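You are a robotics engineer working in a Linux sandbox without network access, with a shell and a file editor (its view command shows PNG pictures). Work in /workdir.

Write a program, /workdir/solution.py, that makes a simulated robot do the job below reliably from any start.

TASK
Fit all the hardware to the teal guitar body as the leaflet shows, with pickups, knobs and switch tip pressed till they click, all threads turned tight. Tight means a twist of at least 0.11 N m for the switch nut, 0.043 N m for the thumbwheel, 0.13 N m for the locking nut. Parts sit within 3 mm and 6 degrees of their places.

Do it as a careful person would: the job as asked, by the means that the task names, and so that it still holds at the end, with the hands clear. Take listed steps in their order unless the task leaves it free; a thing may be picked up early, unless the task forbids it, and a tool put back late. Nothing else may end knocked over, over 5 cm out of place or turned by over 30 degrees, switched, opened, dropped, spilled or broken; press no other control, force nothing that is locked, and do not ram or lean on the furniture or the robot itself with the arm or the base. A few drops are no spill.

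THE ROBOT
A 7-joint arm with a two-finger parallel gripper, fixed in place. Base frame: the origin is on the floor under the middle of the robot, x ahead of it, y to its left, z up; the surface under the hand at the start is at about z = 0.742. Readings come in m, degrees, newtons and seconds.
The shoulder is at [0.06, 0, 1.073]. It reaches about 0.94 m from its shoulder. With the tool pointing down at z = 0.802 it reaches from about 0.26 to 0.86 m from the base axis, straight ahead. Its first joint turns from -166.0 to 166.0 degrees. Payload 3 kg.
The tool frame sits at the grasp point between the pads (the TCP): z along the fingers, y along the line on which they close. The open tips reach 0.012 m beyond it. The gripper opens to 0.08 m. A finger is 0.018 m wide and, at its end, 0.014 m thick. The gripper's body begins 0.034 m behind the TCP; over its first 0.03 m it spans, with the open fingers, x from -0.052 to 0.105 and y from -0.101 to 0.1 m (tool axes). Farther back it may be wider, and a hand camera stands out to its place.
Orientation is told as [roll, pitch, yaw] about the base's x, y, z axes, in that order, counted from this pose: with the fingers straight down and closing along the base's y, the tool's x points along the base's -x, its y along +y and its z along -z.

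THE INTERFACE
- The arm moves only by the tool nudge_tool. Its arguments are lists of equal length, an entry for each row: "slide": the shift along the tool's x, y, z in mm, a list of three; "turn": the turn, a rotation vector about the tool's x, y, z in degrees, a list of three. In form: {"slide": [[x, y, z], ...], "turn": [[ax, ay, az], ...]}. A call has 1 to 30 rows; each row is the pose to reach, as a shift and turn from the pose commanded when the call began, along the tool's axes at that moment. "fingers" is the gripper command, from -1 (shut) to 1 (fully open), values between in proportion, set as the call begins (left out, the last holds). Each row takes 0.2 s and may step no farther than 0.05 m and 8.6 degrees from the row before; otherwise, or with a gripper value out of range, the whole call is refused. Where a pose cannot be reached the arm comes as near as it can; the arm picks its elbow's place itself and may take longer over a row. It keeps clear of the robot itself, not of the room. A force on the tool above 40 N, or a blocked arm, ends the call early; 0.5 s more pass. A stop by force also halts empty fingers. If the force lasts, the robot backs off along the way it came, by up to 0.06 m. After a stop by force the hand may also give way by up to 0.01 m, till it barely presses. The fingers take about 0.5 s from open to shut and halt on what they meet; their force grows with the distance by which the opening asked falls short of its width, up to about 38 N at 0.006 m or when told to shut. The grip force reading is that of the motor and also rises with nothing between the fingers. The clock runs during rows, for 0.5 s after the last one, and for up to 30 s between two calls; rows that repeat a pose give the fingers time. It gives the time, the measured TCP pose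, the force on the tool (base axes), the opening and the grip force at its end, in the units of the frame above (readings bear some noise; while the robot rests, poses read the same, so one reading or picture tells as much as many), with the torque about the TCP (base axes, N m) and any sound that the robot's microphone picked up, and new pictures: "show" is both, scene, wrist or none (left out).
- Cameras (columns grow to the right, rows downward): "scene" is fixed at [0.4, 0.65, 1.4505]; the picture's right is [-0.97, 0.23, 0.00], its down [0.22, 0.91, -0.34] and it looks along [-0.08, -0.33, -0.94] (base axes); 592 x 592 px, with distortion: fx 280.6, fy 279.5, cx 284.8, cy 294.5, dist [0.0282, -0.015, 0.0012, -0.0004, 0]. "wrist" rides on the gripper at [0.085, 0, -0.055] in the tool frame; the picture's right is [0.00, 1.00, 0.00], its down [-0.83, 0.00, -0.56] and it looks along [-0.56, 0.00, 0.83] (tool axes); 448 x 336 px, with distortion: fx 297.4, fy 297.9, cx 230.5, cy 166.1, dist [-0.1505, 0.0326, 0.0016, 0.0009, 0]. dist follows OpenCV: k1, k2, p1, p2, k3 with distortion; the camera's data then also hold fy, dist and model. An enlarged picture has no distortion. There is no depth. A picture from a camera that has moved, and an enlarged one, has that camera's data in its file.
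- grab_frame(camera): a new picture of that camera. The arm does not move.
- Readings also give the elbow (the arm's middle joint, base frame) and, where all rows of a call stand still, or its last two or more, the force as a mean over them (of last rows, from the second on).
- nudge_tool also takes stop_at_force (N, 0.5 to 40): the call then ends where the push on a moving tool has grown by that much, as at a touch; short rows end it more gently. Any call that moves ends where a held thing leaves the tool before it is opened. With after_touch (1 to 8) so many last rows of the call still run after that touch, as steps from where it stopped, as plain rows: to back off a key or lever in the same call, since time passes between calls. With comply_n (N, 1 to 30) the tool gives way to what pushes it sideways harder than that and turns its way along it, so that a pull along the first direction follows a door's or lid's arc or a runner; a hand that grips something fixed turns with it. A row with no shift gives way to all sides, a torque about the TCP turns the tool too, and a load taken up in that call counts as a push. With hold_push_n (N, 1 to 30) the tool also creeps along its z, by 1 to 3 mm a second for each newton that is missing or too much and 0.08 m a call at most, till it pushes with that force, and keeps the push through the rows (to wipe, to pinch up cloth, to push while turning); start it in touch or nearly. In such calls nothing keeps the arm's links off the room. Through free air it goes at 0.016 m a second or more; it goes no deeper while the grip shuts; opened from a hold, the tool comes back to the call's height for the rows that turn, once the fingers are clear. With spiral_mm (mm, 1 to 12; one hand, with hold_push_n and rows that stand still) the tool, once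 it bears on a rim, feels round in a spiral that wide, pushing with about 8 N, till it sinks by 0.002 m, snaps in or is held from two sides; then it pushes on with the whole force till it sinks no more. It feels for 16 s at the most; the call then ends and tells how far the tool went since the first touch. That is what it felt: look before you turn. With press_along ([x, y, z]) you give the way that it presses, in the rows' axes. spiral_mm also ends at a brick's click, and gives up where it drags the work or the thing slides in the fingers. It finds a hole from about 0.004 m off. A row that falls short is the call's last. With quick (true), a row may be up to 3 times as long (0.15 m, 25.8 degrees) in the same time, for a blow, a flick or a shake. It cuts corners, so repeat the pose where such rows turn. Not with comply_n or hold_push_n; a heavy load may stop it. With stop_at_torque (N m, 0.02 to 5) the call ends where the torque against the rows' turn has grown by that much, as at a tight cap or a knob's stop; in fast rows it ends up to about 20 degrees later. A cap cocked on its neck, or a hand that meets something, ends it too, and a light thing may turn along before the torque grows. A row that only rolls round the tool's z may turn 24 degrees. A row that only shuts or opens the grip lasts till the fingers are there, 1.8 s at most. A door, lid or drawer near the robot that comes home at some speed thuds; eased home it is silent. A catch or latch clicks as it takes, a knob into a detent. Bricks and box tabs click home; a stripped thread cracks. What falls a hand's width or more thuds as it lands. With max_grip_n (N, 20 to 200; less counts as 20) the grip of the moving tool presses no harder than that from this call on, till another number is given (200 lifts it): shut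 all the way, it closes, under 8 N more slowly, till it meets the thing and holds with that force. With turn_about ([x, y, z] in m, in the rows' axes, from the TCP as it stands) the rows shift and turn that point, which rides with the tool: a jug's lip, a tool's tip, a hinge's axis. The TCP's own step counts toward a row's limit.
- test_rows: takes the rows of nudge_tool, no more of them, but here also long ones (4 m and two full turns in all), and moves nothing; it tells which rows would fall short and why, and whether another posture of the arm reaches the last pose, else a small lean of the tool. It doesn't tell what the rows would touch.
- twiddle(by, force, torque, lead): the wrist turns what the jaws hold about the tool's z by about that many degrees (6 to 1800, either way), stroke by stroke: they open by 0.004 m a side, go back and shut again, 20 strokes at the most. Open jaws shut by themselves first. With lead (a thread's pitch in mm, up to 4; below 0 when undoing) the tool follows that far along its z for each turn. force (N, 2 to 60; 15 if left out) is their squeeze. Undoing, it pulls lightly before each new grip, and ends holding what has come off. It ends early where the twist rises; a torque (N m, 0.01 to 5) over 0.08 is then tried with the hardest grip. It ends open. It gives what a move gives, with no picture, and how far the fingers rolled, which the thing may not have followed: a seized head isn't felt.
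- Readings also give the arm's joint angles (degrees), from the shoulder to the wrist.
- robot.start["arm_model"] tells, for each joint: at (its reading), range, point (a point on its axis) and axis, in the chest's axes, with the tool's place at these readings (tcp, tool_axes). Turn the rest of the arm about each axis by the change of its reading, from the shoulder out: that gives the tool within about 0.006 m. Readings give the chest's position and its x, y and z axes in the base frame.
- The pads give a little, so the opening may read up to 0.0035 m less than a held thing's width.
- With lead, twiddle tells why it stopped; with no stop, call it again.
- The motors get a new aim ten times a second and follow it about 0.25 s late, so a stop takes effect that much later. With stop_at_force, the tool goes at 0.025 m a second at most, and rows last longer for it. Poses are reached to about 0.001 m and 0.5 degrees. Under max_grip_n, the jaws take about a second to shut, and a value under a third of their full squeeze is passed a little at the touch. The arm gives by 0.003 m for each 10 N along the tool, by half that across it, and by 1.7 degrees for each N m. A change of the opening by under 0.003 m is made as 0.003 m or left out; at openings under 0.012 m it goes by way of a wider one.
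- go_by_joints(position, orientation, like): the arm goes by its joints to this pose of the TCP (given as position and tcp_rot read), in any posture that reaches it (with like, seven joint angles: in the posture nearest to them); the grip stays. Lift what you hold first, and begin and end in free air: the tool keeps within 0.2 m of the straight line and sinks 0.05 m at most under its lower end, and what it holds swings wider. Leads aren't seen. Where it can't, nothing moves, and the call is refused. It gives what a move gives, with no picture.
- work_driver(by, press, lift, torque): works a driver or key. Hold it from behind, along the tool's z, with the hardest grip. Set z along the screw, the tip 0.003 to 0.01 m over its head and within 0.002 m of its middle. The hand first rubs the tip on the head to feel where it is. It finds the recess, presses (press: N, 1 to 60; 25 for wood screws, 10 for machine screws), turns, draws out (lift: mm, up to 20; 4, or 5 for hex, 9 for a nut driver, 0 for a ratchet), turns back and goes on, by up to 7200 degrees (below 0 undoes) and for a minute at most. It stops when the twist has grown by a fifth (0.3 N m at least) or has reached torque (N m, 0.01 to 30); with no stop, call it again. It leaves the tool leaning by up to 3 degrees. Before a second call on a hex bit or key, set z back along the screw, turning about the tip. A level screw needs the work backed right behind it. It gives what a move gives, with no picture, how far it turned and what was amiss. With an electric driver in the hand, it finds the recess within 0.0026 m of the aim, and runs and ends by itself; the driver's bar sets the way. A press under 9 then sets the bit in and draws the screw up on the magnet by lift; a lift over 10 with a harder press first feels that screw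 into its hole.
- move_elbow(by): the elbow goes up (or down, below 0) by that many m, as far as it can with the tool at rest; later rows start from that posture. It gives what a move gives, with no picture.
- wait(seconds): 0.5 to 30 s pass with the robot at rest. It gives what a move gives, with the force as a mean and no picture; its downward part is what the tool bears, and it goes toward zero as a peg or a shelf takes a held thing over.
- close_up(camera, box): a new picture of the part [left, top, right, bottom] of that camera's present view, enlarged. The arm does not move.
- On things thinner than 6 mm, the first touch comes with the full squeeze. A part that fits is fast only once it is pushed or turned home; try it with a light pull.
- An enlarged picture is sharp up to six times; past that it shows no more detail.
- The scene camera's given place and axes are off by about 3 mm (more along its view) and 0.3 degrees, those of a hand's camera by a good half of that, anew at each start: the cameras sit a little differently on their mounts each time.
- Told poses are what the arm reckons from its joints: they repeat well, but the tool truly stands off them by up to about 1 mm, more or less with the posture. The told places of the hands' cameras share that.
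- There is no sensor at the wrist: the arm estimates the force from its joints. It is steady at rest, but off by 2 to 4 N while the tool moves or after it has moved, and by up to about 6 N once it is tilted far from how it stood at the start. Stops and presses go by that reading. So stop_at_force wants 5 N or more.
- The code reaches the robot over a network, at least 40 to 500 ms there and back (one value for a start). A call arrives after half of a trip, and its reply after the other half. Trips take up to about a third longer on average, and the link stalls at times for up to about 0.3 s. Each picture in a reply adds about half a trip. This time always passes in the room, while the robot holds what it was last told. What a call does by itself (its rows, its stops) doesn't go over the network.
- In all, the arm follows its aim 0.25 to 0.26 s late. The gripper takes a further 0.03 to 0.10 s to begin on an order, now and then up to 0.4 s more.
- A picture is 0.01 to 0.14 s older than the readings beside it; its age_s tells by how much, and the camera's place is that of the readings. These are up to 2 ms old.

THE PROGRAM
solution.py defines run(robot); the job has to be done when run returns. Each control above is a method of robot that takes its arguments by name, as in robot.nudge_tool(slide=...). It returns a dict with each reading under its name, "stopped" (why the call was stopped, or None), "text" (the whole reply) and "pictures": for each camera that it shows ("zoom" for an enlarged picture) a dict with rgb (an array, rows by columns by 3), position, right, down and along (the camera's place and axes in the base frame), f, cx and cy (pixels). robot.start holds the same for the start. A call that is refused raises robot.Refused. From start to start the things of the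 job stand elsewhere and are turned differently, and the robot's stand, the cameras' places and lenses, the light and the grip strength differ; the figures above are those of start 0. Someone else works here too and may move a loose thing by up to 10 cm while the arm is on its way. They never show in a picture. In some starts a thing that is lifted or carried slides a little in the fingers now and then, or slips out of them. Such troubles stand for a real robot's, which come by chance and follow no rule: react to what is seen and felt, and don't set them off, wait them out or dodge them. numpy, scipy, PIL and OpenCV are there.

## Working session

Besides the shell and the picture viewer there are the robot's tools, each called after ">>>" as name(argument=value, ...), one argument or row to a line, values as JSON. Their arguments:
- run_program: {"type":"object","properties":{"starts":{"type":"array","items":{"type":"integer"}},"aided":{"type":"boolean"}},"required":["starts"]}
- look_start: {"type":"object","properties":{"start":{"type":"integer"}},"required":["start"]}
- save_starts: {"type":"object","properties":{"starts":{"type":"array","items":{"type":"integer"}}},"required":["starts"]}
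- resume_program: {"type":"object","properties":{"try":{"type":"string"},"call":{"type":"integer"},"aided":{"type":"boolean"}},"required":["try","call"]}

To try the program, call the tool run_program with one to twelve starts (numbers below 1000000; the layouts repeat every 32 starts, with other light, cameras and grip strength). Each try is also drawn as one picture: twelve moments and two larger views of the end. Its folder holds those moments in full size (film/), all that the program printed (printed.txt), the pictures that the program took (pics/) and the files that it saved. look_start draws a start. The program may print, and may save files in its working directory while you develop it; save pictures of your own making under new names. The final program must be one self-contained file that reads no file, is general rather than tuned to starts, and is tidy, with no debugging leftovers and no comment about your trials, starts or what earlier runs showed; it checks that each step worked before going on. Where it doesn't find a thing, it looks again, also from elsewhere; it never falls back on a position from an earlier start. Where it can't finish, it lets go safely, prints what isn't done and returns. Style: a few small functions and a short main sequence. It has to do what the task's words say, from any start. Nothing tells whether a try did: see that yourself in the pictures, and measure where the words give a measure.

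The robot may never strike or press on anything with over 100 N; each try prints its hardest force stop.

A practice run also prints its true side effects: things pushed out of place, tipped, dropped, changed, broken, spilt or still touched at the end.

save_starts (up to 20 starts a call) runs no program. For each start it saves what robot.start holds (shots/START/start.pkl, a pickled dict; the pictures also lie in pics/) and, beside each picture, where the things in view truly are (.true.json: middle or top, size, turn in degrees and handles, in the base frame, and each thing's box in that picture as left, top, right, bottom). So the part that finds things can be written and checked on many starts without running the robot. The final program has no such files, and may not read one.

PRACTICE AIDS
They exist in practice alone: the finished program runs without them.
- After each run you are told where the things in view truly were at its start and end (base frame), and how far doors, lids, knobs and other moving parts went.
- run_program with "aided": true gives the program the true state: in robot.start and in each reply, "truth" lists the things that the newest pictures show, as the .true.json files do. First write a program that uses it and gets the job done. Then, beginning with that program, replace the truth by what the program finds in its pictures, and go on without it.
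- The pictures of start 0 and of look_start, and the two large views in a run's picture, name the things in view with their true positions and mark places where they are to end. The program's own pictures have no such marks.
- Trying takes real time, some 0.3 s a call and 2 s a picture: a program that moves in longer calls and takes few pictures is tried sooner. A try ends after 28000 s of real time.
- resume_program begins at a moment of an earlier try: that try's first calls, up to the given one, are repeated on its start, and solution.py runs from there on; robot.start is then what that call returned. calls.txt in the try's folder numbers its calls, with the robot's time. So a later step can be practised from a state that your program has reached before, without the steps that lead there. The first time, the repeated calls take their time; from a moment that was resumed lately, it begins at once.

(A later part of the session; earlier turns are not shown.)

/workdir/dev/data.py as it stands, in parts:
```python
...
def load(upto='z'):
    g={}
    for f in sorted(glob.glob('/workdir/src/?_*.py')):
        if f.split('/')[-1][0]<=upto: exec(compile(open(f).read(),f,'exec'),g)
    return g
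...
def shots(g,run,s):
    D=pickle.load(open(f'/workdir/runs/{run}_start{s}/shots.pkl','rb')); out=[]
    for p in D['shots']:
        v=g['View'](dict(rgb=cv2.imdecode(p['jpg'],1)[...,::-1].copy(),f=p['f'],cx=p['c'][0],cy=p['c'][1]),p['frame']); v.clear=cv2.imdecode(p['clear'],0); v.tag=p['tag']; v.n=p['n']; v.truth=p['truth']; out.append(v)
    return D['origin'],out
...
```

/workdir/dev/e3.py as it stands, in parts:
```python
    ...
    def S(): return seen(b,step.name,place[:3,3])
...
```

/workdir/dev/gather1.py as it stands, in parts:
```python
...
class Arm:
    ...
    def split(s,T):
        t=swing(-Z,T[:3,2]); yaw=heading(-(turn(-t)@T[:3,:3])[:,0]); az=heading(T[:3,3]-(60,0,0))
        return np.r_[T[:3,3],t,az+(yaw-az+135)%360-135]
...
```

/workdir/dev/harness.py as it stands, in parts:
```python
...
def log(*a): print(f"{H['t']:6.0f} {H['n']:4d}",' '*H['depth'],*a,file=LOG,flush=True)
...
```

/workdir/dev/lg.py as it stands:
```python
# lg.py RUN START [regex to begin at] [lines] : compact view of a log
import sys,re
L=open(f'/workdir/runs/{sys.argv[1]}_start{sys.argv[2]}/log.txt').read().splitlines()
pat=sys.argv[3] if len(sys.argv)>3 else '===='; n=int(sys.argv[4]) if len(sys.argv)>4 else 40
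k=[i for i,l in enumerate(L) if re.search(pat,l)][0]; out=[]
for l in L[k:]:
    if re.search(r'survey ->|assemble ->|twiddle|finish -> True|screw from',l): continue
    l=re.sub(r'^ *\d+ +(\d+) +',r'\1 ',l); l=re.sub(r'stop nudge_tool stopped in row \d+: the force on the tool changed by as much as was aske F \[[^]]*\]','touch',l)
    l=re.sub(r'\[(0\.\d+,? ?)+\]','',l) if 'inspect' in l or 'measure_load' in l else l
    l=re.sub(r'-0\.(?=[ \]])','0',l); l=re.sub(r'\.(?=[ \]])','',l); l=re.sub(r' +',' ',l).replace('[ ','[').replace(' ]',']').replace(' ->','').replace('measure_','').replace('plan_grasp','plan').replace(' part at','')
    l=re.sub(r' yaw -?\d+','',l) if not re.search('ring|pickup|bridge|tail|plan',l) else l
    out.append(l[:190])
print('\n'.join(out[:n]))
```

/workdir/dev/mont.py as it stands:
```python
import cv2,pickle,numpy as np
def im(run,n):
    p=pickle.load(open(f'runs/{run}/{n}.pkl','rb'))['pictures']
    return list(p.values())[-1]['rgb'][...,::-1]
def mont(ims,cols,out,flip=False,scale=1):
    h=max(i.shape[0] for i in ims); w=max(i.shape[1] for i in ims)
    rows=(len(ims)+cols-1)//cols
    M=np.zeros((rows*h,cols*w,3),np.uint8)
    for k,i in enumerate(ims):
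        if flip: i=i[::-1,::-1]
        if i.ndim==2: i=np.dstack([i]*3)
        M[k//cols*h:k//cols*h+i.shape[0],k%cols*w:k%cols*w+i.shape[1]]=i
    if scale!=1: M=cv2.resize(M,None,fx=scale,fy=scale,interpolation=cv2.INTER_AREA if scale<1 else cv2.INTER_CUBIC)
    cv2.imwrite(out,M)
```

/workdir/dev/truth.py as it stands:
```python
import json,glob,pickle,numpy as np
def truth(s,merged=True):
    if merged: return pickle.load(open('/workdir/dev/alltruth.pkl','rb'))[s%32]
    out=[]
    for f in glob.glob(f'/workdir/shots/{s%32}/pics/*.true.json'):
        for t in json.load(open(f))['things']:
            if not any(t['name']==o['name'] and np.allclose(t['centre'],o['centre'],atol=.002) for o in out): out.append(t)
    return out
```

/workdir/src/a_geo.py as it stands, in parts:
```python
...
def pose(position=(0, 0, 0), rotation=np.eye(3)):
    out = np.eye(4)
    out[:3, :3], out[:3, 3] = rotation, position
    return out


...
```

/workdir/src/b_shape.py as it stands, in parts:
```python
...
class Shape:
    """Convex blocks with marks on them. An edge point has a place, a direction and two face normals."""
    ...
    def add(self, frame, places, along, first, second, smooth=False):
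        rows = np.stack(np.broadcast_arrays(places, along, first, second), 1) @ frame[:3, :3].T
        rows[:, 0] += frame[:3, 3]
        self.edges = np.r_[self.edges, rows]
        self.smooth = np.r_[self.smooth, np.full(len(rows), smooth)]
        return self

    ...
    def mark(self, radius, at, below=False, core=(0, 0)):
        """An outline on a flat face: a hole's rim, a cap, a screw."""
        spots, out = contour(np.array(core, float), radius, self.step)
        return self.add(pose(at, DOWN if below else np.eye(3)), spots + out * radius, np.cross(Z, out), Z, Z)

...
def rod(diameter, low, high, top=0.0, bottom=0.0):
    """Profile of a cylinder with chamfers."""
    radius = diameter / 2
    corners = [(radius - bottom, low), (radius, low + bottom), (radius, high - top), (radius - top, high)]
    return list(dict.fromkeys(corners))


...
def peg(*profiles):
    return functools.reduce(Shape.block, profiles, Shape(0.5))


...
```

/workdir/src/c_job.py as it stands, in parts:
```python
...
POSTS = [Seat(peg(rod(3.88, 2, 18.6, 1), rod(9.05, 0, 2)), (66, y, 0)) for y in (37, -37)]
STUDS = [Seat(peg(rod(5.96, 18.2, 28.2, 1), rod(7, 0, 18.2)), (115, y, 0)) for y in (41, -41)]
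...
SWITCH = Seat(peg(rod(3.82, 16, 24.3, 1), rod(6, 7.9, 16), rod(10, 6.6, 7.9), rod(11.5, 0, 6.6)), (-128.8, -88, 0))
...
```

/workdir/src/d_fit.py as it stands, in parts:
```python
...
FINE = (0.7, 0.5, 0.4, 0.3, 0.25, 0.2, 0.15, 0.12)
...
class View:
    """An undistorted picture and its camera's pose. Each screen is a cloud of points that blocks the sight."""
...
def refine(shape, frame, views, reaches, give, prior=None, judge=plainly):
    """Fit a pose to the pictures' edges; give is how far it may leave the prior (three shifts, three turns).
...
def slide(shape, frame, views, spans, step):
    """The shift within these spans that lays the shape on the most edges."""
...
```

```bash
cd /workdir/dev; cat > s3.py <<'EOF'
import glob,re,collections,sys,numpy as np
np.set_printoptions(precision=2,suppress=True,linewidth=200)
C=collections.defaultdict(list)
A=lambda s:np.array(s.split(),float)
for f in sorted(sum((glob.glob(f'/workdir/runs/{r}_start*/log.txt') for r in sys.argv[1:]),[])):
    name=None; sp=0; got=None
    for l in open(f):
        m=re.search(r'assemble ==== ([a-z ]+) \(',l)
        if m: name=m[1]; sp=0; got=None
        if 'spiral' in l: sp+=1
        m=re.search(r'lower -> True .*part at \[(.*?)\] tilt (\d+) yaw (-?\d+) place \[(.*?)\]',l)
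        if m: got=(A(m[1])-A(m[4]),A(m[4]),sp); sp=0
        m=re.search(r'inspect -> .* True score .*?\] \[(.*?)\] tilt',l)
        if m and got: C[name].append(np.r_[got[0][:2],(A(m[1])-got[1])[:2],got[2]]); got=None
for n in C:
    a=np.array(C[n]); print(f'{n:14s} n{len(a)} lowered',a[:,:2].mean(0),a[:,:2].std(0),'with spiral',a[a[:,4]>0,:2].mean(0) if a[:,4].any() else '', 'seen',np.median(a[:,2:4],0),a[:,2:4].std(0))
print(np.array(C['neck pickup'])[:,[0,1,4]].T)
EOF
python3 s3.py 020 021 022 023; grep -A3 "==== neck" ../runs/020_start62/log.txt | cut -c1-100 | head -2;  python3 lg.py 020 62 '==== neck' 24 | cut -c1-150
```

```text
thumbwheel     n72 lowered [-0.14 -0.04] [0.24 0.24] with spiral  seen [ 0.3  -0.25] [0.29 0.27]
spacer         n68 lowered [0.05 0.15] [0.32 0.39] with spiral [0.03 0.2 ] seen [0.1 0.1] [0.34 0.36]
tailpiece      n43 lowered [-0.04 -0.08] [0.29 0.65] with spiral [-0.17 -1.17] seen [ 0.1 -0.4] [0.39 0.51]
locking nut    n69 lowered [ 0.01 -0.24] [0.32 0.44] with spiral [ 0.75 -0.05] seen [ 0.4 -0.5] [0.36 0.49]
bridge         n39 lowered [ 0.24 -0.92] [0.58 1.02] with spiral [ 0.09 -1.8 ] seen [ 0.3 -0.8] [0.66 1.17]
bridge pickup  n36 lowered [0.01 0.24] [0.22 0.34] with spiral [ 0.3 -1.1] seen [ 0.2 -0.1] [0.17 0.25]
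neck pickup    n34 lowered [-0.01 -0.19] [0.22 0.45] with spiral [ 0.02 -0.69] seen [ 0.1 -0.4] [0.15 0.24]
large ring     n35 lowered [-0.15 -0.11] [0.51 0.53] with spiral [-0.05 -0.31] seen [0.1 0. ] [0.41 0.49]
small ring     n35 lowered [ 0.08 -0.36] [0.51 0.52] with spiral [ 0.22 -0.66] seen [ 0.4 -0.2] [0.46 0.5 ]
washer         n35 lowered [-0.06  0.12] [0.34 0.34] with spiral  seen [ 0.  -0.2] [0.35 0.34]
switch nut     n35 lowered [ 0.07 -0.15] [0.2  0.43] with spiral  seen [ 0.4 -0.6] [0.27 0.32]
switch tip     n34 lowered [-0.01  0.09] [0.23 0.29] with spiral  seen [0.1  0.05] [0.29 0.33]
volume knob    n70 lowered [-0.    0.07] [0.29 0.26] with spiral [-0.01 -0.08] seen [ 0.1 -0.1] [0.32 0.23]
tone knob      n70 lowered [0.04 0.06] [0.31 0.43] with spiral [ 0.23 -0.2 ] seen [ 0.15 -0.15] [0.34 0.34]
[[ 0.   0.1  0.   0.3  0.4  0.4  0.   0.3 -0.3  0.   0.2  0.  -0.1  0.4  0.1  0.1  0.  -0.3 -0.2  0.  -0.3  0.1 -0.2 -0.1 -0.2  0.2 -0.1 -0.2  0.1 -0.4 -0.3  0.  -0.3  0.1]
 [-0.2 -0.4  0.3 -0.4  0.   0.   0.2 -0.1 -0.5 -0.8 -0.2  0.   0.5 -0.5  0.3 -0.9  0.3  0.4  0.2 -0.5 -1.2 -0.1 -0.9 -0.3  0.2 -0.9 -0.8 -0.2  0.3 -0.2 -0.8  0.1  0.1  0.4]
 [ 0.   0.   0.   1.   0.   0.   0.   0.   0.   3.   0.   0.   0.   1.   1.   1.   0.   0.   0.   0.   2.   0.   1.   0.   0.   1.   1.   0.   0.   0.   1.   0.   0.   0. ]]
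  2467 1085  assemble ==== neck pickup (-74.7, 0, 0)
  2473 1087   unwind [27.5, 10.9, 28.5, 128.3, -7.5, 42.3, 5.3] [53.1, 9.6, 2.7, 128.5, -0.4, 41.9, 
1085 assemble ==== neck pickup (-74.7, 0, 0)
1087 unwind [27.5, 10.9, 28.5, 128.3, -7.5, 42.3, 5.3] [53.1, 9.6, 2.7, 128.5, -0.4, 41.9, 0.3]
1091 seat (-74.7, 0, 0) off [0.6 -0.5 0.2].3 [0.86]
1096 inspect neck pickup True score 0.57 [-391.7 115.6 -26.4] tilt 7 yaw 96 [neck pickup err [0.3 0 0] tilt 7 yaw -84]
1096 plan cost 30 lean 17 yaw 186 open 37 [0 0 17] axis [0 24 0] depths [0 0 0] reach -21
1101 pick True shut 29.4 w 29.4 [-391.7 115.4 7.9] tilt 7
1101 set_down 
1104 load [0.2 0 16.8] axis [-0.2 24.6 0] was [0.5 0 16.9] w 29.4 [neck pickup err [-0.2 0.3 0.2] tilt 1 yaw -75]
1106 stop touch at [78.7 -98.4 29]
1110 unwind [11.0, 13.8, 45.2, 127.9, -14.3, 43.2, 10.1] [52.1, 9.7, 3.7, 128.4, -0.8, 42.1, 0.7]
1114 inspect neck pickup True score 0.55 [72 -99.9 13.4] tilt 0 yaw 105 [neck pickup err [-0.2 0.3 -0.2] tilt 0 yaw -75]
1114 plan cost 4 lean 0 yaw 15 open 37 [0 0 17] axis [0 0 0] depths [0 0 0] reach -10
1119 stop stopped in row 3: the held thing left the tool; the commanded pose is at [72.7 -100.1 65.9]
1119 pick False shut 29.4 w 0.0 empty
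1119 survey [73 -100]
1141 unwind [117.9, 21.0, -62.9, 127.3, 26.2, 45.9, -18.1] [52.7, 9.8, 3.1, 128.2, -0.7, 42.3, 0.3]
1148 inspect neck pickup True score 0.46 [63.5 -68.5 15.3] tilt 90 yaw 60 [neck pickup err [-0.1 0.6 -0.3] tilt 90 yaw -169]
1148 plan cost 2 lean 0 yaw 11 open 32 [0 0 17] axis [90 0 0] depths [0 0 1.4] reach -16
1154 pick True shut 25.5 w 25.5 [63.9 -69.3 49.8] tilt 90
1154 set_down 
1156 load [0.1 0 16.7] axis [89.8 -0.2 0] was [0 0 17] w 25.5 [neck pickup err [-0.1 0.6 0.6] tilt 90 yaw 52]
1159 stop touch at [71.9 -99.6 32.2]
1167 inspect neck pickup True score 0.50 [71.8 -99.7 15.3] tilt 90 yaw -55 [neck pickup err [-0.4 0.6 -0.2] tilt 90 yaw 1]
1167 topple 
```

```bash
cd /workdir/runs; for s in 107 120 97; do echo == $s; grep -E -B3 -A1 "passed its limit" 023_start$s/log.txt | sed -E 's/\[[0-9., ]+\] //; s/ +/ /g' | cut -c1-140; done; grep -h -B2 -A1 MISSED 023_start{120,123,103}/log.txt | sed -E 's/ +/ /g' | cut -c1-160
```

```text
== 107
 535 278 survey -> cpu 60 clutter 20514 spacer 0.70 [318 287 -41] 3; tone knob 0.62 [297 83 -30] 0; tailpiece 0.47 [312 223 -38] 7; volume k
 562 284 inspect -> spacer True score 0.70 [317.4 287. -38.5] tilt 0 yaw -27 [no truth]
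 562 284 plan_grasp -> cost 74 lean 32 yaw 112 open 22 axis [-0. 32. 0.] depths [0.8 0.8 8. ] reach -27
 573 287 stop stopped in row 5: the force on the tool passed its limit at 40 N (the at [319.3 281.2 -28. ]
 579 292 pick -> True shut 13.3 w 13.3 part at [318. 287.2 -5.6] tilt 0 yaw -27
--
 1422 681 stop touch at [-128.3 -86.9 21.9]
 1422 681 lower -> True w 17.8 part at [-128.3 -87.1 12.3] tilt 0 yaw 7 place [-128.4 -87.3 0. ]
 1423 682 screw from 11.6
 1489 704 stop stopped in row 16: the force on the tool passed its limit at 40 N (the at [-128.4 -87.6 15.3]
 1520 707 twiddle the twist at the wrist rose to the torque asked for 0.7980
--
 1561 728 set_down 
 1565 730 measure_load -> [-3.4 0. 10.5] axis was [-3.5 0. 11.4] w 9.5 [0.45, 0.49, 0.42, 0.48, 0.42] [no truth]
 1569 732 stop touch at [ 81.7 -102.3 16.5]
 1570 733 stop stopped in row 1: the force on the tool passed its limit at 40 N (the at [ 81.6 -102.4 16.5]
 1578 736 unwind [4.1, 15.6, 52.2, 128.3, -18.1, 43.1, 12.9] [51.9, 9.7, 4.0, 128.5, -0.9, 41.9, 0.7]
== 120
 447 229 measure_seat -> (115, -41, 0) off [ 0.7 -1.2 0.7] yaw 0.0 [0.34]
 453 233 inspect -> spacer True score 0.75 [ 262.9 -116.8 -30.2] tilt 0 yaw -13 [no truth]
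 453 233 plan_grasp -> cost 27 lean 9 yaw 13 open 22 axis [-9. 0. 0.] depths [0. 0. 0.] reach -21
 463 237 stop stopped in row 1: the force on the tool passed its limit at 40 N (the at [ 262.4 -115. -18.9]
 464 238 pick -> True shut 14.0 w 14.5 part at [ 262.7 -116. 5.3] tilt 9 yaw -13
--
 1206 634 measure_load -> [ 0.2 -0.1 10.3] axis [-0.1 0. 0. ] was [ 0.1 -0. 10.5] w 42.8 [no truth]
 1210 637 stop touch at [-73.4 -0.1 21.8]
 1221 640 heard pop
 1221 640 spiral stopped in row 1: the force on the tool passed its limit at 40 N (the readings are from after the stop); the commanded pose
 1223 642 lower -> True w 42.8 part at [-75. -0. 5.] tilt 6 yaw -0 place [-73.4 -0.4 0.3]
--
 1250 661 pick -> True shut 31.7 w 31.7 part at [-346.3 -143. 8.8] tilt 0 yaw 2
 1254 664 measure_load -> [-0.5 -0. 9.1] axis [-0.5 0.1 0. ] was [-0.4 -0. 8.7] w 31.7 [no truth]
 1260 667 stop touch at [-128.6 -88.5 17.9]
 1261 668 stop stopped in row 4: the force on the tool passed its limit at 40 N (the at [-128.2 -89. 13.3]
 1261 668 lower -> True w 31.7 part at [-128.1 -88.6 4.2] tilt 0 yaw -49 place [-128.3 -88.4 -0.3]
== 97
 1204 552 measure_load -> [ 0.2 -0. 9.1] axis [-0.1 0.2 0. ] was [ 0. -0. 9.6] w 42.9 [no truth]
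 1208 555 stop touch at [-74.7 -0.4 22.1]
 1210 556 stop touch at [-74.7 -0.4 22. ]
 1213 557 spiral stopped in row 1: the force on the tool passed its limit at 40 N (the readings are from after the stop); the commanded pose
 1215 559 lower -> True w 42.9 part at [-72.9 -1.4 3.8] tilt 0 yaw -0 place [-74.1 -0.8 -0.2]
 589 322 pick -> True shut 16.6 w 16.6 part at [287.5 1. 6.8] tilt 1 yaw -161
 590 323 stop stopped in row 3: the held thing left the tool; the commanded pose is at [207.4 20.4 40.4]
 590 323 travel -> MISSED [116.1 39.6 63.3] at [207.4 20.4 40.4] joints [53.6, 20.4, -18.9, 135.8, 14.3, 25.1, -22.5]
 590 323 lower -> False w 0.0 empty place [116.1 39.6 0.7]
--
 698 315 pick -> True shut 17.0 w 17.0 part at [ 291.6 -174.2 -1.1] tilt 0 yaw -160
 700 316 stop stopped in row 7: the held thing left the tool; the commanded pose is at [138.7 12.7 55.6]
 700 316 travel -> MISSED [115.6 40.9 61.9] at [138.7 12.7 55.6] joints [54.4, 22.6, -17.7, 128.2, 12.7, 31.0, -18.1]
 700 316 lower -> False w 0.0 empty place [115.6 40.7 0.2]
--
 611 276 pick -> True shut 17.0 w 17.0 part at [275.5 38.4 7.6] tilt 1 yaw -119
 613 277 stop stopped in row 5: the held thing left the tool; the commanded pose is at [118.8 40.8 62.2]
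 613 277 travel -> MISSED [115.9 41. 62.2] at [118.8 40.8 62.2] joints [57.3, 31.9, -19.2, 111.6, 16.3, 38.8, -17.4]
 613 277 lower -> False w 0.0 empty place [115.9 40.4 0.5]
```

```bash
cd /workdir/runs; grep -c "heard.*pop" 0[12]*_start*/log.txt | grep -v ":0"; grep -h "heard" 02[0-3]_start*/log.txt | sed -E 's/^ *[0-9]+ +[0-9]+ +//' | sort | uniq -c; cd ../dev; python3 lg.py 023 120 '==== neck' 42 | cut -c1-170; grep -h "spiral.*passed its limit" ../runs/02[0-3]_start*/log.txt | wc -l;  grep -h "spiral" ../runs/02[0-3]_start*/log.txt | wc -l
```

```text
016_start30/log.txt:1
022_start24/log.txt:2
022_start54/log.txt:2
023_start110/log.txt:2
023_start120/log.txt:2
      4 heard pop
    247 heard snap
      3 heard thud
      1 spiral None 0.0, 1.0]] | heard: pop [16.5  4.1 19.4] [-4.8, 1.6, 7.3]
      1 spiral stopped in row 1: it sank and bears again, or is held from two sides; the commanded pose is now the measured one 0, -0.0001, 1.0]] | heard: snap | stopped in row 1: it sank and bears again, or is held from two sides; the commanded pose is now the measured one [14.7  3.7 19.2] [-1.3, -1.5, 1.3]
      1 spiral stopped in row 1: it sank and bears again, or is held from two sides; the commanded pose is now the measured one 001, 1.0]] | heard: pop | stopped in row 1: it sank and bears again, or is held from two sides; the commanded pose is now the measured one [14.4 -0.9 14.3] [-2.3, -0.9, 1.9]
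      1 spiral stopped in row 1: it sank and bears again, or is held from two sides; the commanded pose is now the measured one 0]] | heard: snap | stopped in row 1: it sank and bears again, or is held from two sides; the commanded pose is now the measured one [12.4 85.8 20.7] [0.2, 2.6, 0.7]
      1 spiral stopped in row 1: the force on the tool passed its limit at 40 N (the readings are from after the stop); the commanded pose is now the measured one 002, 1.0]] | heard: pop | stops so far: 2, the hardest at 40 N | stopped in row 1: the force on the tool passed its limit at 40 N (the readings are from after the stop); the commanded pose is now the measured one [-74.9  -1.   14.2] [0.2, -4.0, 3.1]
      1 spiral stopped in row 1: the force on the tool passed its limit at 40 N (the readings are from after the stop); the commanded pose is now the measured one 0]] | heard: pop | stops so far: 1, the hardest at 40 N | stopped in row 1: the force on the tool passed its limit at 40 N (the readings are from after the stop); the commanded pose is now the measured one [14.8 -0.4 14. ] [0.4, 0.0, -2.2]
554 assemble ==== neck pickup (-74.7, 0, 0)
558 seat (-74.7, 0, 0) off [1.3 -0.4 0.3].4 [0.85]
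565 inspect neck pickup True score 0.48 [-359.5 206.4 -30] tilt 0 yaw 147 [no truth]
565 plan cost 68 lean 27 yaw 57 open 38 [0 -1.9 15.5] axis [27 0 0] depths [0 0 0] reach -30
571 pick True shut 31.5 w 30.6 [-360.4 207.3 5.9] tilt 27
571 set_down 
573 load [-0.3 0 15.6] axis [0 0.2 0] was [-0.3 0 15.6] w 30.6 [no truth]
575 stop touch at [71.7 -99.6 35.6]
579 unwind [-1.5, 15.8, 52.0, 127.6, -18.2, 44.3, 12.6] [46.4, 9.7, 3.6, 128.3, -1.2, 42.2, 0.7]
583 inspect neck pickup True score 0.48 [71.7 -95 13.6] tilt 0 yaw -90 [no truth]
583 plan cost 3 lean 0 yaw 180 open 37 [0 0 17] axis [0 0 0] depths [0 0 0] reach -10
588 pick True shut 29.2 w 29.2 [72.1 -95.2 48.4] tilt 0
590 load [0.2 0 16.5] axis [-0.2 0.5 0] was [0.2 0 17.4] w 29.2 [no truth]
593 stop touch at [-73.9 -0.7 16.3]
593 lower True w 29.2 [-73.8 -0.6 -0.2] tilt 0 place [-73.4 -0.4 0.3]
594 stop touch at [-73.9 -0.7 16.3]
595 heard snap
595 stop touch at [-73.7 -1.3 14.9]
595 press None tool [-73.7 -1.3 14.9] w 29.2 [-73.6 -1.3 -1.6] tilt 0
601 inspect neck pickup True score 0.47 [-73.4 -1.1 -1.8] tilt 0 yaw -0 [no truth]
601 assemble ==== large ring (15.3, 0, 0)
605 inspect large ring True score 0.84 [-315.1 -19.4 -25.5] tilt 0 yaw 97 [no truth]
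605 plan cost 19 lean 0 yaw 187 open 56 [0 0 10] axis [0 0 0] depths [0 0 3.2] reach -44
610 pick True shut 47.8 w 47.8 [-315 -19.9 9.1] tilt 0
612 load [-0.1 -0.1 9.6] axis [0.4 -0.1 0] was [-0.4 0 9.9] w 47.8 [no truth]
615 stop touch at [15.5 -1.6 23.4]
616 lower True w 47.8 [15.6 -1.4 4.5] tilt 0 place [16.4 -1.3 0.5]
622 inspect large ring True score 0.60 [16.1 -1.6 3.7] tilt 0 yaw -0 [no truth]
622 assemble ==== small ring (-74.7, 0, 0)
627 inspect small ring True score 0.84 [-306.7 -87.1 -25.4] tilt 0 yaw 97 [no truth]
627 plan cost 20 lean 0 yaw 187 open 50 [0 0 10] axis [0 0 0] depths [0 0 4.3] reach -32
632 pick True shut 42.8 w 42.8 [-306.9 -87.5 9.5] tilt 0
634 load [0.2 -0.1 10.3] axis [-0.1 0 0] was [0.1 0 10.5] w 42.8 [no truth]
637 stop touch at [-73.4 -0.1 21.8]
640 heard pop
640 spiral stopped in row 1: the force on the tool passed its limit at 40 N (the readings are from after the stop); the commanded pose is now the measured one 002, 1.0]] 
642 lower True w 42.8 [-75 0 5] tilt 6 place [-73.4 -0.4 0.3]
648 inspect small ring True score 0.55 [-73.5 -0.7 3.7] tilt 0 yaw -0 [no truth]
648 assemble ==== washer (-128.8, -88, 0)
652 seat (-128.8, -88, 0) off [0.5 -0.4 -0.3].0 [0.39]
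656 inspect washer True score 0.65 [-346.1 -143.2 -26.6] tilt 0 [no truth]
656 plan cost 0 lean 0 yaw 141 open 40 [0 0 9] axis [0 0 0] depths [0 0 0] reach -29
3
131
```

```bash
cd /workdir/runs; for f in 022_start24 022_start54 023_start110 016_start30; do echo == $f; grep -m1 -B5 -A7 "heard.*pop" $f/log.txt | sed -E 's/\[[0-9]\.[0-9]+(, [0-9.]+)*\] //; s/ +/ /g; s/the commanded pose is now the measured one//g; s/stopped in row 1: //g; s/it sank and bears again, or is held from two sides/sank/g' | cut -c1-210; done; echo; cat > ../dev/s4.py <<'EOF'
import glob,re,sys,numpy as np
np.set_printoptions(precision=1,suppress=True,linewidth=200)
A=lambda s:np.array(s.split(),float)
for f in sorted(sum((glob.glob(f'/workdir/runs/{r}_start*/log.txt') for r in sys.argv[1:]),[])):
    name=None; ev=[]; pk={}
    for l in open(f):
        m=re.search(r'assemble ==== ([a-z ]+) \((-?[\d.]+)',l)
        if m: name=m[1]; x=m[2]; ev=[]
        m=re.search(r'inspect -> .* True score .*?\] \[(.*?)\] tilt (\d+) yaw (-?\d+)',l)
        if m and name and 'pickup' in name: pk[x]=A(m[1])
        if name and 'ring' in name and x in pk:
            m=re.search(r'measure_load -> \[(.*?)\] axis \[(.*?)\]',l)
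            if m: ev=[]; ld=A(m[1])
            m=re.search(r'stop touch at \[(.*?)\]',l)
            if m: ev.append(f't{A(m[1])[2]-ld[2]:.1f}')
            m=re.search(r'spiral .*\[([^\]]*)\] \[[^\]]*\]$',l)
            if m: ev.append(f'sp{(A(m[1])-np.r_[pk[x][:2],ld[2]])}'+('LIM' if 'limit' in l else '')+('POP' if 'pop' in l else ''))
            m=re.search(r'lower -> True .*part at \[(.*?)\] tilt (\d+) yaw (-?\d+) place \[(.*?)\]',l)
            if m and any('sp' in e for e in ev): print(f.split('/')[3][:3],f.split('start')[1].split('/')[0],name[0],'pickup-place',(pk[x]-A(m[4]))[:2],*ev,'end',A(m[1])-np.r_[pk[x][:2],0],'tilt',m[2])
EOF
python3 ../dev/s4.py 022 023
```

```text
== 022_start24
 1269 549 inspect -> large ring True score 0.85 [-315.2 -20.3 -25.6] tilt 0 yaw 97 [large ring err [-0.3 -0.6 0.9] tilt 0 yaw 97]
 1269 549 plan_grasp -> cost 20 lean 0 yaw 187 open 56 [ 0. 0. 10.] axis [0. 0. 0.] depths [0. 0.4 3.4] reach -45
 1281 554 pick -> True shut 47.7 w 47.7 part at [-314.7 -21.1 9.4] tilt 0 yaw 97
 1286 556 measure_load -> [ 0.1 -0. 9.6] axis [ 0.4 -0.2 0. ] was [-0.2 -0. 9.7] w 47.7 [large ring err [-0.4 0.1 0.7] tilt 1 yaw -0]
 1291 559 stop touch at [15.8 -0.1 19.2]
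 1302 562 heard pop
 1302 562 spiral the force on the tool passed its limit at 40 N (the readings are from after the stop);  0]] | heard: pop | stops so far: 1, the hardest at 40 N | the force on the tool passed its limit at 40 N 
 1303 563 heard snap
 1304 564 lower -> True w 47.7 part at [14.9 0.2 5.1] tilt 5 yaw -0 place [15.8 -0.3 0.2]
 1313 570 inspect -> large ring True score 0.64 [15.3 0.3 3.5] tilt 0 yaw -0 [large ring err [-0.1 -0.4 0.9] tilt 0 yaw -0]
 1313 570 finish -> True
 1313 570 assemble -> cpu 63 real 1643
 1313 570 assemble ==== small ring (-74.7, 0, 0)
== 022_start54
 1223 647 inspect -> large ring True score 0.83 [-296.3 -20.8 -25.2] tilt 0 yaw 90 [large ring err [0.4 0.4 0.7] tilt 0 yaw 90]
 1223 647 plan_grasp -> cost 18 lean 0 yaw 180 open 56 [ 0. 0. 10.] axis [0. 0. 0.] depths [0. 0. 0.9] reach -60
 1233 652 pick -> True shut 47.9 w 47.9 part at [-296. -20.9 9.4] tilt 0 yaw 90
 1238 655 measure_load -> [-0.1 -0.1 9.5] axis [0.3 0.3 0. ] was [-0.1 0. 9.9] w 47.9 [large ring err [0.2 0.2 0.8] tilt 0 yaw 0]
 1242 658 stop touch at [16.1 0.2 21.7]
 1251 661 heard pop
 1251 661 spiral sank;  001, 1.0]] | heard: pop | sank;  [14.4 -0.9 14.3] [-2.3, -0.9, 1.9]
 1252 662 heard snap
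 1253 663 lower -> True w 47.9 part at [14.4 -0.2 4.8] tilt 4 yaw -0 place [15.8 -0.6 0.6]
 1260 669 inspect -> large ring True score 0.63 [15.2 0.1 4. ] tilt 0 yaw -0 [large ring err [ 0.8 -0.4 0.8] tilt 0 yaw 0]
 1260 669 finish -> True
 1260 669 assemble -> cpu 94 real 1678
 1260 669 assemble ==== small ring (-74.7, 0, 0)
== 023_start110
 1208 537 inspect -> large ring True score 0.84 [-320.1 -10.3 -25.4] tilt 0 yaw 94 [no truth]
 1208 537 plan_grasp -> cost 15 lean 0 yaw 184 open 56 [-0. 0. 11.2] axis [0. 0. 0.] depths [0. 0.6 3.7] reach -57
 1220 542 pick -> True shut 47.7 w 47.7 part at [-319.9 -10.5 9.3] tilt 0 yaw 94
 1224 544 measure_load -> [-0.4 -0.1 10.6] axis [0.4 0.2 0. ] was [-0.4 0. 10.7] w 47.7 [no truth]
 1230 547 stop touch at [16.2 -0.8 19.7]
 1249 550 heard pop
 1249 550 spiral None 0.0, 1.0]] | heard: pop [16.5 4.1 19.4] [-4.8, 1.6, 7.3]
 1261 554 heard snap
 1261 554 spiral sank;  0, -0.0001, 1.0]] | heard: snap | sank;  [14.7 3.7 19.2] [-1.3, -1.5, 1.3]
 1267 560 measure_load -> [-3.1 0. 11.2] axis [0.6 2.4 0. ] was [-0.4 -0.1 10.6] w 47.7 [no truth]
 1274 564 lower -> True w 47.7 part at [15.5 -0.5 6. ] tilt 0 yaw -1 place [16.2 -1.4 0.8]
 1283 570 inspect -> large ring True score 0.62 [15.6 -2.6 4. ] tilt 0 yaw 0 [no truth]
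 1283 570 finish -> True
== 016_start30
 230 175 stop nudge_tool stopped in row 7: the force on the tool changed by as much as was aske F [-1.1 -1. -1.8] at [-75.3 -0.4 16. ]
 233 176 stop nudge_tool stopped in row 10: the force on the tool changed by as much as was ask F [-0.9 -0.9 -0.5] at [-74.9 0.1 12.6]
 233 176 press -> False tool [-74.9 0.1 12.6] w 29.3 part at [-74.9 0.7 -4.1] tilt 1 yaw -0
 234 177 heard snap
 234 177 push 
 235 178 heard pop
 239 180 stop nudge_tool stopped in row 11: the force on the tool changed by as much as was ask F [-3.4 0.8 -0.7] at [-75. 0. 18.4]
 242 181 stop nudge_tool stopped in row 11: the force on the tool changed by as much as was ask F [-3.4 0.8 -0.2] at [-74.8 1.5 15. ]
 242 181 press -> False tool [-74.8 1.5 15. ] w 29.6 empty
 248 186 inspect -> neck pickup True score 0.51 [-75. -0.1 4.7] tilt 14 yaw -0 [neck pickup err [ 1.2 -0.1 -0.6] tilt 14 yaw -180]
 248 186 push 
 255 189 stop nudge_tool stopped in row 8: the force on the tool changed by as much as was aske F [ 0.1 -1. 0. ] at [-74.5 -0.3 32.8]
 258 190 stop nudge_tool stopped in row 9: the force on the tool changed by as much as was aske F [-1.8 0.4 0.1] at [-74.7 -0.4 32.8]

022 10 s pickup-place [ 0.1 -0.2] t11.0 t8.3 sp[ 0.2 -0.7  2.8] end [ 0.3 -0.4  3.4] tilt 1
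022 16 l pickup-place [0.  0.1] t8.8 sp[ 0.2 -0.7  3.1] end [ 0.2 -0.7  3.9] tilt 2
022 20 l pickup-place [ 0.2 -0.2] t8.6 sp[-0.8 -1.1  3. ] end [-0.8 -0.4  4.3] tilt 3
022 24 l pickup-place [ 0.5 -0.3] t9.6 sp[-1.5  0.2  4.4]LIMPOP end [-1.4  0.8  5.1] tilt 5
022 54 l pickup-place [0.3 0.1] t12.2 sp[-1.7 -0.4  4.8]POP end [-1.7  0.3  4.8] tilt 4
022 54 s pickup-place [ 0.4 -0.9] t11.2 sp[-0.2 -1.3  3. ] end [-0.2 -0.3  4.7] tilt 3
022 94 l pickup-place [ 0.2 -0.4] t13.6 t9.4 sp[ 0.  -1.2  3.7] end [ 0.1 -1.   4.4] tilt 1
023 103 l pickup-place [ 0.1 -0.2] t9.8 sp[ 0.5 -1.   4.2] end [0.6 0.2 4.2] tilt 5
023 107 s pickup-place [ 0.  -0.2] t13.2 t9.1 sp[ 0.2 -0.7  3.2] end [ 0.4 -1.   3.7] tilt 1
023 108 s pickup-place [ 0.2 -0.6] t14.8 t14.7 sp[ 0.7 -0.6  4.3] end [ 0.7 -0.7  5.4] tilt 1
023 110 s pickup-place [ 0.  -0.6] t13.7 sp[-0.5 -1.6  3. ] end [-0.3 -0.3  4.7] tilt 4
023 118 s pickup-place [ 0.2 -0.4] t9.4 sp[0.5 0.  2.8] end [0.5 0.  3.9] tilt 2
023 119 l pickup-place [ 0.4 -0.1] t8.5 t8.5 sp[-0.2  0.   3. ] end [ 0.1 -0.3  3.4] tilt 2
023 119 s pickup-place [ 0.1 -0.2] t13.5 t12.9 sp[ 0.1 -0.2  2.7] end [ 0.1 -0.7  3.9] tilt 1
023 120 s pickup-place [ 0.  -0.7] t11.5 sp[-1.5  0.1  3.9]LIMPOP end [-1.6  1.1  5. ] tilt 6
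023 122 l pickup-place [0.2 0.1] t10.6 sp[ 0.1 -1.2  3.2] end [ 0.2 -0.2  3.6] tilt 5
023 122 s pickup-place [-0.1 -0.4] t11.8 sp[ 0.4 -1.3  3.4] end [ 0.1 -0.2  4.7] tilt 5
023 123 s pickup-place [ 0.3 -0.4] t8.0 sp[-0.4  0.5  1.9] end [-0.1 -0.1  3.8] tilt 2
023 29 l pickup-place [0.  0.1] t10.2 sp[ 0.6 -2.2  3.6] end [ 0.9 -1.   4.3] tilt 4
023 97 s pickup-place [ 0.2 -0.2] t13.0 t12.9 sp[ 1.  -0.4  3.6]LIM end [ 1.  -0.4  3.8] tilt 0
```

```bash
cd /workdir/dev; cat > t41.py <<'EOF'
from data import *
import re,collections
g=load(); globals().update(g)
def V(p):
    v=View(dict(rgb=cv2.imdecode(p['jpg'],1)[...,::-1].copy(),f=p['f'],cx=p['c'][0],cy=p['c'][1]),p['frame']); v.clear=cv2.imdecode(p['clear'],0); return v
WH=peg(rod(3.88,8,18.6,1),rod(19,2,8,.6,.6)); SP=peg(rod(5.96,18.2,28.2,1),rod(7,10,18.2)); TP=peg(rod(5.96,18.2,28.2,1))
TP2=peg(rod(5.96,18.2,28.2,1)).mark(4.1,Z*17.9)
def raised(shape,z):
    return Shape(1.0).add(pose(Z*z),*shape.edges.transpose(1,0,2))
opts={'thumbwheel':[('WH',WH,POSTS)],'spacer':[('SP',SP,STUDS),('bare',STUDS[0].shape,STUDS)],'tailpiece':[('TP',TP,STUDS),('TP2',TP2,STUDS),('bare',STUDS[0].shape,STUDS)],'washer':[('SW',SWITCH.shape,[SWITCH])]}
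R=collections.defaultdict(list)
for f in sorted(glob.glob('/workdir/runs/02[23]_start*/shots.pkl')):
    D=pickle.load(open(f,'rb')); txt=open(f.replace('shots.pkl','log.txt')).read(); S={}
    for m in re.finditer(r'measure_seat -> \((.*?)\) off \[(.*?)\]',txt): S.setdefault(tuple(eval(m[1])),np.array(m[2].split(),float))
    for L in D['looks']:
        if L['name'] in opts and L['score']==1 and L['ok']:
            vs=[V(p) for p in D['shots'] if L['n']<p['n']<=L['end']]
            for tag,sh,seats in opts[L['name']]:
                for seat in seats:
                    if np.linalg.norm(L['frame'][:2,3]-seat.spot[:2])>(45 if L['name']=='tailpiece' else 6) or L['frame'][2,3]>20: continue
                    guess=slide(sh,pose(seat.spot),vs,(4,4,1.5),.7); s,fr=refine(sh,guess,vs,FINE,(3,3,1,.1,.1,.1)); R[L['name'],tag].append(np.r_[s,fr[:3,3]-seat.spot-S[tuple(seat.spot)]])
for k,a in R.items():
    a=np.array(a); print(k,len(a),'support',np.sort(a[:,0])[[0,1,2,len(a)//2]],'mean',np.median(a[:,1:],0),'sd',a[:,1:].std(0),'max',np.abs(a[:,1:]).max(0))
EOF
python3 t41.py; sed -n '/^class Shape/,/^def rod/p' ../src/b_shape.py; ls /workdir/v | head -50
```

```text
('thumbwheel', 'WH') 48 support [0.39 0.4  0.43 0.48] mean [ 0.19 -0.19  0.04] sd [0.27 0.26 0.16] max [0.88 0.8  0.42]
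('spacer', 'SP') 47 support [0.3  0.33 0.33 0.39] mean [-0.02 -0.02 -0.05] sd [0.17 0.21 0.22] max [0.59 0.91 0.52]
('spacer', 'bare') 47 support [0.25 0.3  0.3  0.33] mean [-0.01  0.   -0.01] sd [0.17 0.19 0.22] max [0.56 0.93 0.52]
('tailpiece', 'TP') 44 support [0.27 0.27 0.27 0.37] mean [ 0.45 -0.27  0.53] sd [0.66 0.52 0.94] max [1.91 1.27 2.05]
('tailpiece', 'TP2') 44 support [0.26 0.29 0.29 0.39] mean [ 0.47 -0.3   0.72] sd [0.61 0.62 0.77] max [1.74 1.7  1.98]
('tailpiece', 'bare') 44 support [0.19 0.21 0.21 0.27] mean [-0.05 -0.09 -0.37] sd [0.63 0.48 0.74] max [2.28 1.76 3.95]
('washer', 'SW') 24 support [0.3  0.32 0.32 0.36] mean [ 0.22 -0.1   0.33] sd [0.15 0.16 0.29] max [0.49 0.39 0.78]
class Shape:
    """Convex blocks with marks on them. An edge point has a place, a direction and two face normals."""

    def __init__(self, step):
        self.step, self.blocks = step, []
        self.edges, self.smooth = np.zeros((0, 4, 3)), np.zeros(0, bool)

    @property
    def points(self):
        return self.edges[:, 0]

    def size(self):
        return np.ptp(self.points, axis=0)

    def inner(self):
        """Some points just inside the outline."""
        rim = self.points[(self.edges[:, 2] != self.edges[:, 3]).any(1) & ~self.smooth]
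        rim = rim[np.linspace(0, len(rim) - 1, 31).astype(int)]
        return rim - 2 * unit(rim * (1, 1, 0.3))

    @property
    def round(self):
        return self.size[1] < 1.1 * self.size[0]

    def add(self, frame, places, along, first, second, smooth=False):
        rows = np.stack(np.broadcast_arrays(places, along, first, second), 1) @ frame[:3, :3].T
        rows[:, 0] += frame[:3, 3]
        self.edges = np.r_[self.edges, rows]
        self.smooth = np.r_[self.smooth, np.full(len(rows), smooth)]
        return self

    def block(self, profile, core=(0, 0)):
        """A body whose section is a rounded rectangle; profile lists (corner radius, height) upwards."""
        profile, core = np.array(profile, float), np.array(core, float)
        faces = np.r_[[(0, -1)], unit(np.diff(profile, axis=0)[:, ::-1] * (1, -1)), [(0, 1)]]
        for (radius, height), below, above in zip(profile, faces, faces[1:]):
            spots, out = contour(core, radius, self.step)
            self.add(pose(), spots + out * radius + Z * height, np.cross(Z, out),
                     out * below[0] + Z * below[1], out * above[0] + Z * above[1])
        widest = profile[:, 0].max()
        low, high = profile[profile[:, 0] == widest, 1][[0, -1]]
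        count = int((high - low) / self.step + 0.5)
        heights = low + (high - low) * (np.arange(count)[:, None] + 0.5) / max(count, 1)
        for a in (np.arange(48) + 0.5) * 7.5:
            out, before, after = (turn(Z * (a + d)) @ X for d in (0, -3.75, 3.75))
            self.add(pose(), np.sign(out) * np.r_[core, 0] + out * widest + heights * Z, Z, before, after, True)
        self.blocks.append((pose(), core, widest, profile[0, 1], profile[-1, 1]))
        return self

    def mark(self, radius, at, below=False, core=(0, 0)):
        """An outline on a flat face: a hole's rim, a cap, a screw."""
        spots, out = contour(np.array(core, float), radius, self.step)
        return self.add(pose(at, DOWN if below else np.eye(3)), spots + out * radius, np.cross(Z, out), Z, Z)

    def line(self, start, end, first, second, smooth=False):
        start, end = np.array(start, float), np.array(end, float)
        count = int(np.ceil(np.linalg.norm(end - start) / self.step))
        places = start + (end - start) * (np.arange(count)[:, None] + 0.5) / count
        return self.add(pose(), places, unit(end - start), first, second, smooth)

    def box(self, frame, margin):
        """Corners of the box round the shape."""
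        return apply(frame, grid(*zip(self.points.min(0) - margin, self.points.max(0) + margin)))

    def distance(self, points):
        """Signed distance of points from the blocks."""
        nearest = np.full(points.shape[:-1], 500.0)
        for back, core, radius, low, high in self.blocks:
            local = apply(back, points)
            beyond = np.abs(local[..., :2]) - core
            side = np.linalg.norm(np.maximum(beyond, 0), axis=-1) + np.minimum(beyond.max(-1), 0) - radius
            end = np.abs(local[..., 2] - (low + high) / 2) - (high - low) / 2
            gap = np.hypot(np.maximum(side, 0), np.maximum(end, 0)) + np.minimum(np.maximum(side, end), 0)
            nearest = np.minimum(nearest, gap)
        return nearest

    def hides(self, points, eye):
        """Which points lie behind the blocks, seen from the eye."""
        rays, gone, hidden = unit(eye - points), np.ones(len(points)), np.zeros(len(points), bool)
        for _ in range(10):
            gap = self.distance(points + rays * gone[:, None])
            hidden |= gap < -0.35
            gone += np.abs(gap) + 0.8
        return hidden

    def facing(self, eyes):
        """Which edge points show from each of these eyes, if nothing is in the way."""
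        first, second = (eyes @ self.edges[:, k].T > (self.edges[:, k] * self.points).sum(1) for k in (2, 3))
        return np.where(self.smooth, first ^ second, first | second)


def rod(diameter, low, high, top=0.0, bottom=0.0):
a.png
b.png
body.png
c.png
leaf.png
leafz.png
left.png
m0.png
m12.png
m4.png
m8.png
right.png
```

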